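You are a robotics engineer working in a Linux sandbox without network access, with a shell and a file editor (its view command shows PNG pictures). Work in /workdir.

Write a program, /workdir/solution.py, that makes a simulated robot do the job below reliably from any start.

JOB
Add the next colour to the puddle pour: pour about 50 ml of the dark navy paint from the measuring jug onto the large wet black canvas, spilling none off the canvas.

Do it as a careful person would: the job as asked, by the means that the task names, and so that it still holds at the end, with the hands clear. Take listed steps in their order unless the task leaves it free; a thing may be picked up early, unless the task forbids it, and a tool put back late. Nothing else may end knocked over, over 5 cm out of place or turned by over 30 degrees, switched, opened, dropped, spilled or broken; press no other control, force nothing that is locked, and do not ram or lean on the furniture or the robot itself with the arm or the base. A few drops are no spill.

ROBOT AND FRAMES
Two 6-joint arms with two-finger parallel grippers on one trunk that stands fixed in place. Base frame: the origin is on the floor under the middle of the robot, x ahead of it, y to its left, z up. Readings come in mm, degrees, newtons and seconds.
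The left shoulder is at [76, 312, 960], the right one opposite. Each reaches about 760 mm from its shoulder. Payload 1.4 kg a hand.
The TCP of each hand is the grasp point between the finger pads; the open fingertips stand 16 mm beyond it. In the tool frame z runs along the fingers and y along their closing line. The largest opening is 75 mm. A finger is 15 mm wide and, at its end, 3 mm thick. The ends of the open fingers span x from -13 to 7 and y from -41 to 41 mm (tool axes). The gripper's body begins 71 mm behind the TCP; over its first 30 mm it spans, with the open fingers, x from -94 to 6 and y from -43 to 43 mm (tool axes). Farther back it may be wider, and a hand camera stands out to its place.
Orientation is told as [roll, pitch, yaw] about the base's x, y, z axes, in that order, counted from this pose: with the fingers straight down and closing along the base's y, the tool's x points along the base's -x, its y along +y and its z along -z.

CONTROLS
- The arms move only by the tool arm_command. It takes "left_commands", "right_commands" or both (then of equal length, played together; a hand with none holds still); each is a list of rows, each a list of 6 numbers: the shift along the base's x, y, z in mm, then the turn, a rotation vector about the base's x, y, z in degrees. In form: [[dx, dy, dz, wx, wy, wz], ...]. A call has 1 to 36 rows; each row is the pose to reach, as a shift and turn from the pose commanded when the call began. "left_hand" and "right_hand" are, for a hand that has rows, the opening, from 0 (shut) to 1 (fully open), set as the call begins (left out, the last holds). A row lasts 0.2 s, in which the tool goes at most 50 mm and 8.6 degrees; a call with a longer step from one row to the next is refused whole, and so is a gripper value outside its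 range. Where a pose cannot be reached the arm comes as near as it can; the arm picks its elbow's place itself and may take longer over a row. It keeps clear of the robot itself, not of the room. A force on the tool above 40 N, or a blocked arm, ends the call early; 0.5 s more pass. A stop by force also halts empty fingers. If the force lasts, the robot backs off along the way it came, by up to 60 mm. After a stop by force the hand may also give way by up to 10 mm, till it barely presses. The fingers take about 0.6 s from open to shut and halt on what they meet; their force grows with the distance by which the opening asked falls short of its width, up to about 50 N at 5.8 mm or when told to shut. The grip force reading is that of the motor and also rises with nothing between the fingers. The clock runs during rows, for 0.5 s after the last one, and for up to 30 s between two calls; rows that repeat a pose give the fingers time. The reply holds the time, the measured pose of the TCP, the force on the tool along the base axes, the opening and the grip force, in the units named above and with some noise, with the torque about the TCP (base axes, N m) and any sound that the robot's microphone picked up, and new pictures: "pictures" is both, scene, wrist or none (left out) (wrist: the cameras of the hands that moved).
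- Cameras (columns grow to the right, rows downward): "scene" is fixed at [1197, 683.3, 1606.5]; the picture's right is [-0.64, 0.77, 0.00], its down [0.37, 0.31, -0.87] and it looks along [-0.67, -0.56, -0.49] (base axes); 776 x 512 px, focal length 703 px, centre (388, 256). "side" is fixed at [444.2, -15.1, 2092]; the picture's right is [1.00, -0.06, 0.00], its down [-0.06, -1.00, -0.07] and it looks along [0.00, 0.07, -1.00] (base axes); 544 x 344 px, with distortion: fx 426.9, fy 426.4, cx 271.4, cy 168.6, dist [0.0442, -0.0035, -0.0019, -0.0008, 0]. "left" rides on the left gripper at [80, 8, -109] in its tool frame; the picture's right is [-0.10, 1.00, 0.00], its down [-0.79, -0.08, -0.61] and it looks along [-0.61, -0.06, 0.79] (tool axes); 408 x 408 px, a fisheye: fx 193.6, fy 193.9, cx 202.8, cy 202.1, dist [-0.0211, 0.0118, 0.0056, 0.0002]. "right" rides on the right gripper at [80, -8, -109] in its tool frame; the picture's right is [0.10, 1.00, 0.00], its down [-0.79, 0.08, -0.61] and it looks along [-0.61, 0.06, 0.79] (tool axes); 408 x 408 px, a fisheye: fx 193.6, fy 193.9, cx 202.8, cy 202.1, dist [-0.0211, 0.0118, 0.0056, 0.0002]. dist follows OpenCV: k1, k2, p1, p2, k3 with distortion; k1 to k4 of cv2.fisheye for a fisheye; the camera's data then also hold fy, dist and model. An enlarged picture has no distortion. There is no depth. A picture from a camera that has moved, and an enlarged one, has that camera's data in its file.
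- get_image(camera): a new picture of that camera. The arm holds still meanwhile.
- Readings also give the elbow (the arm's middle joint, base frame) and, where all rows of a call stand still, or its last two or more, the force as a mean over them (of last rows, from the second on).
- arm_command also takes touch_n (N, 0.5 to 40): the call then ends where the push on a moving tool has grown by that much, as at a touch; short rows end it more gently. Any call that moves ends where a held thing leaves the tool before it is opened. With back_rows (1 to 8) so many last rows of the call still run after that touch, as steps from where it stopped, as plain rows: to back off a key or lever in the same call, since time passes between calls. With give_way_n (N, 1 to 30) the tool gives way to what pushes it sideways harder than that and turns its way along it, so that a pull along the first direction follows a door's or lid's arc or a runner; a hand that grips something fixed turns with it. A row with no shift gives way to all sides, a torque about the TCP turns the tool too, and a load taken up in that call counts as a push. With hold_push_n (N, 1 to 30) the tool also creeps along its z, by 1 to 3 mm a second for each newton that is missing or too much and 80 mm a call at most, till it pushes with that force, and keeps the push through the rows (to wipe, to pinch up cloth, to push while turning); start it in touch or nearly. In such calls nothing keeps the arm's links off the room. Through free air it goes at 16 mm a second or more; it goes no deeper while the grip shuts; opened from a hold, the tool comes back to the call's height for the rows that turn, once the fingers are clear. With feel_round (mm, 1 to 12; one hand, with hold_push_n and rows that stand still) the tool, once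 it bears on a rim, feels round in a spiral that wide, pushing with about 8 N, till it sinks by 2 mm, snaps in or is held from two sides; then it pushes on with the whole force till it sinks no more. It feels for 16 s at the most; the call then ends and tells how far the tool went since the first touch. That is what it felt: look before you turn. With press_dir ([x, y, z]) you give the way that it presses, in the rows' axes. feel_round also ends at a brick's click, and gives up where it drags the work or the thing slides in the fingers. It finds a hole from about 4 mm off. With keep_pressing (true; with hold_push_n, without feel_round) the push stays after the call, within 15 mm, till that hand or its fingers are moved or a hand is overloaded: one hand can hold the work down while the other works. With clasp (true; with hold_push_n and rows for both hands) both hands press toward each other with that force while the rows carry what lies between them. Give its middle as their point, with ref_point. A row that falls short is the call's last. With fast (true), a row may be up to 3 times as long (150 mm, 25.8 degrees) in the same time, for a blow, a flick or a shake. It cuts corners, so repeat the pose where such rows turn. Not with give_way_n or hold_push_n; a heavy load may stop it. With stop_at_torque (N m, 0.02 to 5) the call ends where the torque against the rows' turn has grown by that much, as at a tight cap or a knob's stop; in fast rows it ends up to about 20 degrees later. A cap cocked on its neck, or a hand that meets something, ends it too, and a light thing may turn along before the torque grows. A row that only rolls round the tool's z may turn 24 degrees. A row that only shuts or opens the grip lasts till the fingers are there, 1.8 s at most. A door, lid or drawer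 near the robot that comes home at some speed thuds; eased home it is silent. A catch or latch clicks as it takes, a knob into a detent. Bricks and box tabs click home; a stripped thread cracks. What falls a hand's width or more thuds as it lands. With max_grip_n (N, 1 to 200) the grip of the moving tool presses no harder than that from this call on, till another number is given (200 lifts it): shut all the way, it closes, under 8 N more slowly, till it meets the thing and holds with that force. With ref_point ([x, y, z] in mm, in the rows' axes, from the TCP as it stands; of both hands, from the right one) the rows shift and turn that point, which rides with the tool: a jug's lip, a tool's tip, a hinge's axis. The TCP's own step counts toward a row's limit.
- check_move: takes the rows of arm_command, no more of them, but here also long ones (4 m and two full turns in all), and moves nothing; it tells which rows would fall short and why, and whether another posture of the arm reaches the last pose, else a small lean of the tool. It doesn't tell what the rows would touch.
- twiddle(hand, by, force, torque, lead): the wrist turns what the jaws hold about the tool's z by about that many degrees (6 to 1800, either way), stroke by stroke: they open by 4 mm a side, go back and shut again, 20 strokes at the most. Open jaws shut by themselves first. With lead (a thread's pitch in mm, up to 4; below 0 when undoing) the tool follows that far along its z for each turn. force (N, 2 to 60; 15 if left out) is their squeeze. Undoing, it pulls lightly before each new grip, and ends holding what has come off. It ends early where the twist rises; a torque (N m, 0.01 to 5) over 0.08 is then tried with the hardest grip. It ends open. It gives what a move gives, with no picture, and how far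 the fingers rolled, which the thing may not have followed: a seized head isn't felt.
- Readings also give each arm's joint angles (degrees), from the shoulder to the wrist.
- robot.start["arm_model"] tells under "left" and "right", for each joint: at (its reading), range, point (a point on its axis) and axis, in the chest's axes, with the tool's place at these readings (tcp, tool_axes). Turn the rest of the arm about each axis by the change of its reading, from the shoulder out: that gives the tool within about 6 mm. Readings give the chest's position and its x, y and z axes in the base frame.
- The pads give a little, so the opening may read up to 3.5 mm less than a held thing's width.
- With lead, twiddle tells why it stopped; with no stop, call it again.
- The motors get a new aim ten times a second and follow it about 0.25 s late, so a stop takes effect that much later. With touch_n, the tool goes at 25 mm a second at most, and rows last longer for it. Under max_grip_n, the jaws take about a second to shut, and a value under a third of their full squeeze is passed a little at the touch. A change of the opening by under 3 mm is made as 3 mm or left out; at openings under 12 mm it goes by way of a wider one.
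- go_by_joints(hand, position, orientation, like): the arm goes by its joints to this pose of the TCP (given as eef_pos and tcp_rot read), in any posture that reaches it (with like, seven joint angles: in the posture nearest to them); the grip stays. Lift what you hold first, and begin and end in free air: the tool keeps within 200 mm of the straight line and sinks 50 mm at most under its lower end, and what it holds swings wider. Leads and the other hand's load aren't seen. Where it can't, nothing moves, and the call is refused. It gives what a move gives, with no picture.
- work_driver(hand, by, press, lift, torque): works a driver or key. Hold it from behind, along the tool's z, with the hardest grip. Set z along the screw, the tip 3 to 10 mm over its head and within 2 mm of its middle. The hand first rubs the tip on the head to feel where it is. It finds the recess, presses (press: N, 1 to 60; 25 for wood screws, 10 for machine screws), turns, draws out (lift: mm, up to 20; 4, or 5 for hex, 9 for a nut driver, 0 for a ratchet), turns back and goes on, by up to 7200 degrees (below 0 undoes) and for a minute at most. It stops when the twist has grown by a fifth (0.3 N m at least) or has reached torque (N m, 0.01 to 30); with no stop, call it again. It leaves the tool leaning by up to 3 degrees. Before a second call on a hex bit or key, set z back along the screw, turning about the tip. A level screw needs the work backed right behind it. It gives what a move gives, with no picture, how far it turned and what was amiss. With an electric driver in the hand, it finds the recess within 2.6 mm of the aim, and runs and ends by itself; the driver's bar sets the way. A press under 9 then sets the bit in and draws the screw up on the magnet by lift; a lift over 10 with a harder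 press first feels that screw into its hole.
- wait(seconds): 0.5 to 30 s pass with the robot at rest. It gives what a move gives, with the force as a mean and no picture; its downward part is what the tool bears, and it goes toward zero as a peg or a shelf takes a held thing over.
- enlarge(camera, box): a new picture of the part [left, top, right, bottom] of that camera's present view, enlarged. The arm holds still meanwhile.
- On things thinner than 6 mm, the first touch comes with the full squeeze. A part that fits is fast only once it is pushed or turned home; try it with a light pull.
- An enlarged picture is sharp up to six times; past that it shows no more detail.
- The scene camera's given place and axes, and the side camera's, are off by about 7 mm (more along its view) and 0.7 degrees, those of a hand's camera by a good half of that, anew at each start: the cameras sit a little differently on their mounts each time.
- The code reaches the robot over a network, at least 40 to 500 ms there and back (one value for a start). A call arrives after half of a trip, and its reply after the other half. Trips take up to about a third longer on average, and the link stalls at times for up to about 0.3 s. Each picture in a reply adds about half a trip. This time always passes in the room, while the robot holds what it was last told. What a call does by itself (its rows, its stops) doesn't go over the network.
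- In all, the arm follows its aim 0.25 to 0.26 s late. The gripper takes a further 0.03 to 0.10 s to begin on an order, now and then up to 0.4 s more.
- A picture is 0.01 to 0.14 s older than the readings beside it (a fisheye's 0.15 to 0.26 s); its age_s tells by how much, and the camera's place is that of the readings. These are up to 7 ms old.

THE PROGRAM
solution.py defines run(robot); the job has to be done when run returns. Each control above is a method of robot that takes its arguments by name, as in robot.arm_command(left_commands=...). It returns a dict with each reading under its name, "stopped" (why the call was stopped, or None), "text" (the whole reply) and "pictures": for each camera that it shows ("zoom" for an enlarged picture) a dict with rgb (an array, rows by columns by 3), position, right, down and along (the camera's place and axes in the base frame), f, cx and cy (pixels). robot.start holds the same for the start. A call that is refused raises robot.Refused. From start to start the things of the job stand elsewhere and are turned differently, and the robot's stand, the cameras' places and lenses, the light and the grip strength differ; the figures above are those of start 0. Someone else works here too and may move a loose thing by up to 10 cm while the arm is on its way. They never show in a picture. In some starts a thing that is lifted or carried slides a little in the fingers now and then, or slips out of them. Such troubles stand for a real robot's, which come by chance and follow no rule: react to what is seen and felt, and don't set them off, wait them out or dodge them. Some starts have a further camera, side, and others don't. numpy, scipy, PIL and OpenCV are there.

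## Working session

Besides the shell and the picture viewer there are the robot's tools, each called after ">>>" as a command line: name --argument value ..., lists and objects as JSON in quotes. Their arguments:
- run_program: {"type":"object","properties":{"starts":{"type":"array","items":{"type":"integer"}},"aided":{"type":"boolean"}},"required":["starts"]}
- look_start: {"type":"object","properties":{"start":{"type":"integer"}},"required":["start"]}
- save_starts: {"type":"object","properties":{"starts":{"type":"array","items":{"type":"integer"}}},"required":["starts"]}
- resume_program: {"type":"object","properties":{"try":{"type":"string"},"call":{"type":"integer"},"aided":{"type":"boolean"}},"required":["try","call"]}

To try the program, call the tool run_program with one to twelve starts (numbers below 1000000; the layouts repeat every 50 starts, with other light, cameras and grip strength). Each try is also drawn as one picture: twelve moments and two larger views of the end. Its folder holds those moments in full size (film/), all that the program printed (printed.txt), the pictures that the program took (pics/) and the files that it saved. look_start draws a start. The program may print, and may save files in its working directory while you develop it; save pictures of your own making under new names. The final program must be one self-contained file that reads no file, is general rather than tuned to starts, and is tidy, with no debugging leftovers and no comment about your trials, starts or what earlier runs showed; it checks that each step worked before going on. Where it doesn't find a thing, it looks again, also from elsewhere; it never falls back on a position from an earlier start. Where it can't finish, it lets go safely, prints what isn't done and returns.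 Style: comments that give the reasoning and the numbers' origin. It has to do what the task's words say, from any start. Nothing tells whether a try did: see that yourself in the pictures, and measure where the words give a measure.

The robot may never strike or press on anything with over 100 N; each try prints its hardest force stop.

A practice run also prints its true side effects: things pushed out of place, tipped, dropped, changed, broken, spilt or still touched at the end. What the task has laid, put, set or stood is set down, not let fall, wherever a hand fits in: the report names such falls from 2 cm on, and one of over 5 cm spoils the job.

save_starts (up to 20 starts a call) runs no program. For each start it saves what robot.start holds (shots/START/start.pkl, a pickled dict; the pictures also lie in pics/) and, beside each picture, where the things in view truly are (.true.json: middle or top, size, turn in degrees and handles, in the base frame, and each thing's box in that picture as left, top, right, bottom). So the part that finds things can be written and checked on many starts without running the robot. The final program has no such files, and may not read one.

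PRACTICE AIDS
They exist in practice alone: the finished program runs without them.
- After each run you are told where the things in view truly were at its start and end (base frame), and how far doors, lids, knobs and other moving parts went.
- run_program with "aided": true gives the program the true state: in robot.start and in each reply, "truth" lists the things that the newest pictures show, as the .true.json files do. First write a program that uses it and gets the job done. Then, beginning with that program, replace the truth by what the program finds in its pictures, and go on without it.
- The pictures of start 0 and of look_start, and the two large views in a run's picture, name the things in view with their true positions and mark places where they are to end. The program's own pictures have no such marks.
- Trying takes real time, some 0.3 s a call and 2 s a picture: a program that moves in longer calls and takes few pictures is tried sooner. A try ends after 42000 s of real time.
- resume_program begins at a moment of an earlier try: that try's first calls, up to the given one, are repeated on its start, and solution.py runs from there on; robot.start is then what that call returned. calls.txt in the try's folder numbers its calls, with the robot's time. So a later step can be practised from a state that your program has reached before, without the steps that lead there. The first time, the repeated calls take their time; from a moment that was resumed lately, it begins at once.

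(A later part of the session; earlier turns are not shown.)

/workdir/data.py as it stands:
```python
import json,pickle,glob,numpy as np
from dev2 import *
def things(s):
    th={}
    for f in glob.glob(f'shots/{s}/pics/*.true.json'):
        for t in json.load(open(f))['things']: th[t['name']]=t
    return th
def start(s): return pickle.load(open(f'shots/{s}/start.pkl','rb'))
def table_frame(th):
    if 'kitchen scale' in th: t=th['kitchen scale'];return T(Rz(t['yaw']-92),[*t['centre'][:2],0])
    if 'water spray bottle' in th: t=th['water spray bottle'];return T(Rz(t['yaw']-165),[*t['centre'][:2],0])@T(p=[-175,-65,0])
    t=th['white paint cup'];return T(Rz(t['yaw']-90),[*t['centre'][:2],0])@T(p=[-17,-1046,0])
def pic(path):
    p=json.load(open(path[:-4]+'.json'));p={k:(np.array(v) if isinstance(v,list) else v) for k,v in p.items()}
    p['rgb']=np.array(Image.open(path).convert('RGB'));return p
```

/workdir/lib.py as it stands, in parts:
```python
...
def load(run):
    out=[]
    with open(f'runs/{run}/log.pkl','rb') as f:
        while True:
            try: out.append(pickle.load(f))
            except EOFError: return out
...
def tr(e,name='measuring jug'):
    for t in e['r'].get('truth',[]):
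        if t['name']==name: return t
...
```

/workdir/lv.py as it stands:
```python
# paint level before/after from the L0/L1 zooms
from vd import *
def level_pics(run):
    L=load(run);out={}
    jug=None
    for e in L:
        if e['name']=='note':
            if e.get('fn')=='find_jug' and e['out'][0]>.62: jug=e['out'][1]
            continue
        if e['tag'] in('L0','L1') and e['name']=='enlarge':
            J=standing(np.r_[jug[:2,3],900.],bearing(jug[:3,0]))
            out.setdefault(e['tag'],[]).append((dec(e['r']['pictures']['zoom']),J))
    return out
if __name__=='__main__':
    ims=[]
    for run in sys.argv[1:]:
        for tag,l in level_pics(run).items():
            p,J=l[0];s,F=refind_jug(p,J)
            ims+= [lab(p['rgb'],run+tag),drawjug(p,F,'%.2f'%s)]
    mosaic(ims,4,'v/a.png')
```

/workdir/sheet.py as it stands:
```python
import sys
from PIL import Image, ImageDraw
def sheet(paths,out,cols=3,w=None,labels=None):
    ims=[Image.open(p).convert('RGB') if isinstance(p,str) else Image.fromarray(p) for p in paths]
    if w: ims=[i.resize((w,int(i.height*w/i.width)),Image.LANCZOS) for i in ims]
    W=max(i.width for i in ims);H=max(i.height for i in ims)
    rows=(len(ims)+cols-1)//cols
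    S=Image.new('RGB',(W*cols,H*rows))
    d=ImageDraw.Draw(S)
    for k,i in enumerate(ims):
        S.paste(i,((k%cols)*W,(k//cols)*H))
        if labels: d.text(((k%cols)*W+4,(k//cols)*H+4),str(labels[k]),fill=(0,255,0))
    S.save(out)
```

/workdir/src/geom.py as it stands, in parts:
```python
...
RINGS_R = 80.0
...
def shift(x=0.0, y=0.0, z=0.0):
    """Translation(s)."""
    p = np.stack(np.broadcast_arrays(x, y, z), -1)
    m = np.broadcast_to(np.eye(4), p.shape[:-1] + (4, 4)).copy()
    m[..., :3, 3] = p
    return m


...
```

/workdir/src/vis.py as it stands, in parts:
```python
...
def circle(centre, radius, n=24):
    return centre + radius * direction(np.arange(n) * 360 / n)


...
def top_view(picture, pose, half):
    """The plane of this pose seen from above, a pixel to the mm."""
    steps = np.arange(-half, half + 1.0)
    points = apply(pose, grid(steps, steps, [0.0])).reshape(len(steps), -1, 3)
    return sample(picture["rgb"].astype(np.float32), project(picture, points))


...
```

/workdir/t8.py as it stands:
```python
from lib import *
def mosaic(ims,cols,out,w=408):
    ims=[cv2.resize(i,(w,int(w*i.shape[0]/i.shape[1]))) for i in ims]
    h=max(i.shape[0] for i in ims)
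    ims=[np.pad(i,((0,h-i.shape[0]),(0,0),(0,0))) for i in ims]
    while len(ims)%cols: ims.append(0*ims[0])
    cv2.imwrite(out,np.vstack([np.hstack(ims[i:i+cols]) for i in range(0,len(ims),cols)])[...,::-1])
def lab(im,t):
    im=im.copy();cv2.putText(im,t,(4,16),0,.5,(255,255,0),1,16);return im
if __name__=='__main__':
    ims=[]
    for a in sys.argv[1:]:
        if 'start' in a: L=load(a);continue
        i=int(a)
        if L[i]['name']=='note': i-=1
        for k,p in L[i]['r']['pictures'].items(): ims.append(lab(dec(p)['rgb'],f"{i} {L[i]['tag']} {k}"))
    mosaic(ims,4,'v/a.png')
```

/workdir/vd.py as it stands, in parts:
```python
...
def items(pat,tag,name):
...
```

View /workdir/v/a.png

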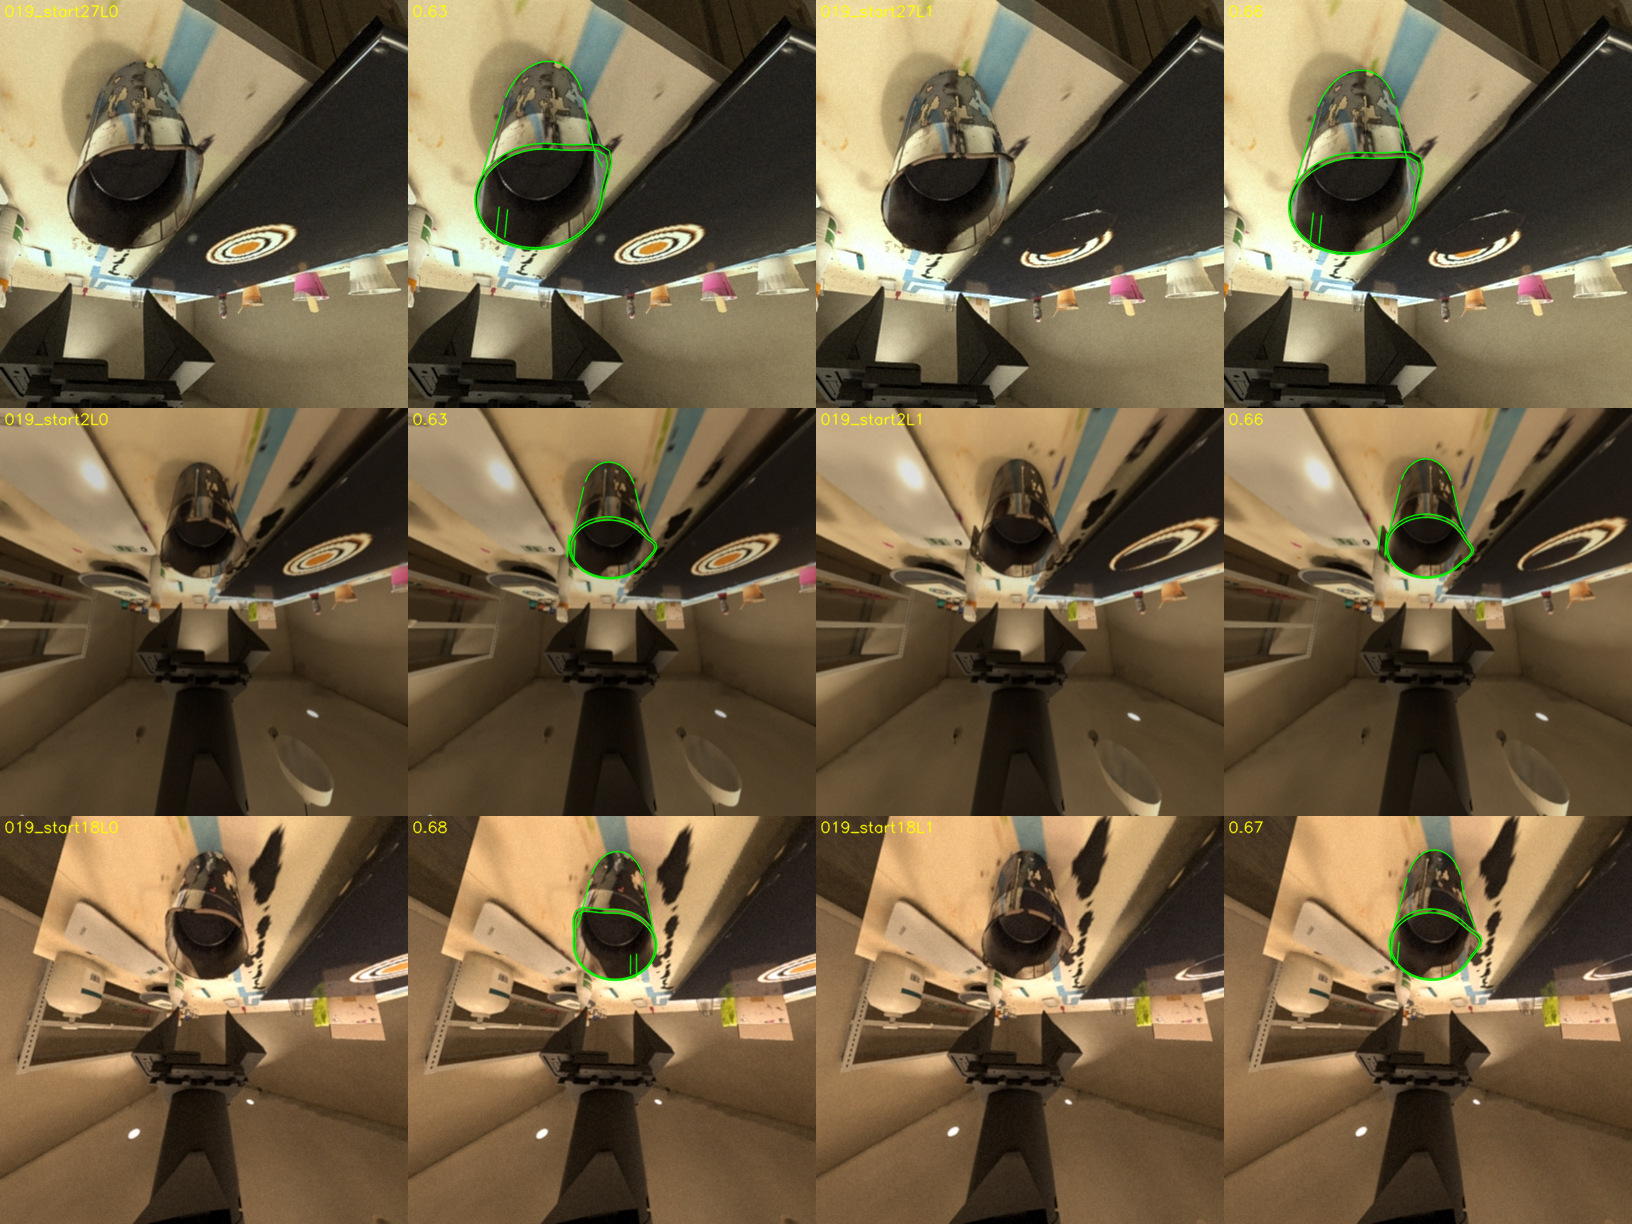

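```bash
cd /workdir && python -c "
from lib import *
L=load('019_start2')
print(tr(L[0]));print(tr(L[0],'large wet canvas'))
print([k for k in L[-1]['r']])
print(L[-1]['r']['text'][:1500])
"; ls runs/019_start2 runs/019_start2/film | head -40
```

```text
{'name': 'measuring jug', 'centre': [513.0, -289.0, 962.0], 'size': [162.0, 133.0, 124.0], 'yaw': 115.0, 'tilt': 0, 'foot_top_z': [900.0, 1024.0], 'handles': [[545.0, -358.0, 972.0]]}
{'name': 'large wet canvas', 'centre': [656.0, 116.0, 925.0], 'size': [610.0, 466.0, 50.0], 'yaw': 173.0, 'tilt': 0, 'foot_top_z': [900.0, 950.0]}
['stopped', 'text', '3.36 times; it has an f, cx and cy of its own', 'truth', 'pictures']
3.36 times; it has an f, cx and cy of its own
runs/019_start2:
calls.txt
film
film.png
log.pkl
pics
printed.txt
solution.py

runs/019_start2/film:
00_0s.png
01_12s.png
02_21s.png
03_34s.png
04_50s.png
05_62s.png
06_78s.png
07_90s.png
08_104s.png
09_120s.png
10_126s.png
11_138s.png
```

```bash
cd /workdir
cat fake.py data.py; python -c "
from lib import *
for s in (0,7,18):
  for k,t in things(s).items(): print(s,k,t['centre'],t['size'],t['yaw'])
" | head -70
```

```text
# kinematic dry run of solution.py with a stand-in robot
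import sys,os,numpy as np,data
src=open('solution.py').read();os.makedirs('/tmp/fk',exist_ok=True)
ns={};exec(compile(src,'solution.py','exec'),ns);globals().update({k:v for k,v in ns.items() if k[:2]!='__'})
class Fake:
    class Refused(Exception): pass
    def __init__(s,n):
        s.start=data.start(n);s.th=data.things(n)
        s.th.setdefault('kitchen scale',dict(name='kitchen scale',centre=[800,100,909],yaw=137)) if n in(7,21) else 0
        s.start['truth']=list(s.th.values());s.P={h:data.read_pose(s.start,h) for h in HANDS};s.w={h:75 for h in HANDS};s.t=0;s.rel=None;s.low=1e9
    def reply(s):
        r=dict(stopped=None,text='',clock=s.t,truth=list(s.th.values()),pictures=s.start['pictures'])
        for h in HANDS:
            r[h+'_eef_pos']=s.P[h][:3,3];r[h+'_tcp_rot']=Rotation.from_matrix((s.P[h]@DOWN)[:3,:3]).as_euler('xyz',degrees=True);r[h+'_gripper_width']=s.w[h]
        return r
    def arm_command(s,**kw):
        for h in HANDS:
            if h+'_commands' in kw:
                rows=np.array(kw[h+'_commands']);P0=s.P[h];s.t+=.2*len(rows)+.7;last=P0
                for r in rows:
                    P=shift(*r[:3])@spin(r[3:],P0[:3,3])@P0
                    assert np.linalg.norm(P[:3,3]-last[:3,3])<50 and np.linalg.norm(rotation_between(P,last))<8.6
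                    assert slack(h,P)>-2,(slack(h,P),inverse(h,P));last=P
                s.P[h]=P;t=s.th['measuring jug']
                if kw.get(h+'_hand')==0: s.rel=np.linalg.inv(P)@shift(*t['centre'])@turn('z',t['yaw']);s.w[h]=7
                elif s.w[h]==7:
                    M=P@s.rel;t['centre']=list(M[:3,3]);t['yaw']=bearing(M[:3,0])
                    if h+'_hand' in kw: s.w[h]=75*kw[h+'_hand']
        return s.reply()
    def enlarge(s,**kw): return s.reply()
    get_image=wait=enlarge
F=[Fake(int(n)) for n in sys.argv[1:]];os.chdir('/tmp/fk')
for f in F: run(f);print('time',f.t)
import json,pickle,glob,numpy as np
from dev2 import *
def things(s):
    th={}
    for f in glob.glob(f'shots/{s}/pics/*.true.json'):
        for t in json.load(open(f))['things']: th[t['name']]=t
    return th
def start(s): return pickle.load(open(f'shots/{s}/start.pkl','rb'))
def table_frame(th):
    if 'kitchen scale' in th: t=th['kitchen scale'];return T(Rz(t['yaw']-92),[*t['centre'][:2],0])
    if 'water spray bottle' in th: t=th['water spray bottle'];return T(Rz(t['yaw']-165),[*t['centre'][:2],0])@T(p=[-175,-65,0])
    t=th['white paint cup'];return T(Rz(t['yaw']-90),[*t['centre'][:2],0])@T(p=[-17,-1046,0])
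def pic(path):
    p=json.load(open(path[:-4]+'.json'));p={k:(np.array(v) if isinstance(v,list) else v) for k,v in p.items()}
    p['rgb']=np.array(Image.open(path).convert('RGB'));return p
0 measuring jug [507.0, -144.0, 962.0] [162.0, 133.0, 124.0] 2.0
0 large wet canvas [599.0, 198.0, 909.0] [610.0, 466.0, 50.0] -3.0
0 kitchen scale [475.0, -450.0, 909.0] [170.0, 220.0, 18.0] 92.0Traceback (most recent call last):
  File "<string>", line 4, in <module>
    for k,t in things(s).items(): print(s,k,t['centre'],t['size'],t['yaw'])
                                                        ~^^^^^^^^
KeyError: 'size'
```

```bash
cd /workdir && cat > src/pour.py <<'E'
# ------------------------------------------------------- measuring the paint
WANTED = 50.0            # ml
PUDDLE_DEPTH = 4.0       # to which this paint spreads on the wet canvas


class Puddle:
    """The poured paint, seen as the dark disc that covers the light rings."""
    HALF, DRIFT = 90, 36     # the square that is looked at, and how far the view may wander

    def __init__(self, picture, rings):
        self.rings, self.drift = rings, np.zeros(2)
        self.before = self.lightness(picture, self.HALF)
        points = self.square(self.HALF)
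        inside = np.linalg.norm(points, axis=-1) < RINGS_R + 3
        self.white = np.percentile(self.before[inside], 85)
        self.light = inside & (self.before > 0.5 * self.white)
        self.points = points[self.light]

    @staticmethod
    def square(half):
        steps = np.arange(-half, half + 1.0)
        return np.stack(np.meshgrid(steps, steps), -1)

    def lightness(self, picture, half):
        """The red channel, in which gold and copper are light too, over the canvas's black."""
        red = top_view(picture, self.rings, half)[..., 0]
        return red - np.percentile(red, 20)

    def ml(self, picture):
        # The soft arm lets its camera wander, so what is left of the rings is first laid on
        # their first picture. Paint only darkens: light where there was none is a mismatch.
        wide = self.lightness(picture, self.HALF + self.DRIFT)
        fit = cv2.matchTemplate(np.float32(wide > 0.5 * self.white), np.float32(self.light) - 0.6, cv2.TM_CCORR)
        drifts = self.square(self.DRIFT)
        row, column = np.unravel_index(np.argmax(fit - 3 * np.linalg.norm(drifts - self.drift, axis=-1)), fit.shape)
        self.drift = drifts[row, column]
        now = wide[row:row + len(self.light), column:column + len(self.light)]
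        covered = (now < 0.35 * self.before)[self.light]
        if covered.sum() < 80:
            return 0.0
        # A disc, since part of the puddle may lie unseen on the black; of equal ones, the smallest.
        guess = np.r_[np.median(self.points[covered], 0), np.sqrt(covered.sum() / 2)]

        def misfit(disc):
            within = 0.5 + 0.5 * np.tanh((disc[2] - np.linalg.norm(self.points[::3] - disc[:2], axis=1)) / 3)
            return np.r_[within - covered[::3], 0.12 * (disc - guess)[:2]]

        self.disc = least_squares(misfit, guess, max_nfev=25).x
        return np.pi * self.disc[2] ** 2 * PUDDLE_DEPTH / 1000


E
cat > pd.py <<'E'
# replay the puddle measure on a run's zooms
from vd import *
def frames(run):
    L=load(run);rings=None;fr=[];clock=0
    for i,e in enumerate(L):
        if e['name']=='note':
            if e.get('fn')=='find_rings' and not fr: rings=e['out'][1]
            if e.get('fn')=='ml': fr.append((i,clock,dec(L[i-1]['r']['pictures']['zoom']),e['out']))
        elif 'clock' in e['r']: clock=e['r']['clock']
    return rings,fr
def overlay(P,p,t):
    im=top_view(p,P.rings@shift(*P.drift),130);im=np.uint8(255*(im/255)**.6)
    if getattr(P,'disc',None) is not None: cv2.circle(im,tuple(int(16*(v+130)) for v in P.disc[:2]),int(16*abs(P.disc[2])),(0,255,0),1,16,4)
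    return lab(im,t)
if __name__=='__main__':
  ims=[]
  for run in sys.argv[1:]:
    rings,fr=frames(run)
    if not fr: continue
    P=Puddle(fr[0][2],rings);o=[];t=time.time();k=[]
    for i,c,p,old in fr:
        m=P.ml(p);o.append('%.0f'%m)
        if m>0:k.append(overlay(P,p,f'{run[9:]} {i} {m:.0f}'))
    print(run,' '.join(o),P.drift,'%.3f s'%((time.time()-t)/len(fr)))
    ims+=[k[int(j)] for j in np.linspace(0,len(k)-1,6)]
  mosaic(ims,6,'v/a.png',261)
E
python pd.py 019_start27 019_start2 019_start18
```

```text
019_start27 0 0 0 0 0 0 0 0 0 0 0 0 0 0 0 0 0 0 8 11 16 20 25 29 32 35 52 57 57 57 58 [1. 0.] 0.010 s
019_start2 0 0 0 0 0 0 0 0 0 0 0 0 1 2 3 3 3 4 4 5 5 6 6 6 9 10 12 13 14 15 16 17 19 20 20 22 23 23 24 25 26 26 27 27 28 28 29 29 30 30 31 31 32 32 32 33 33 34 35 35 37 41 41 41 41 41 [0. 0.] 0.016 s
019_start18 0 0 0 0 0 0 0 0 0 0 0 0 0 0 0 0 0 0 2 4 6 11 15 20 22 24 31 41 50 50 50 50 50 [0. 0.] 0.012 s
```

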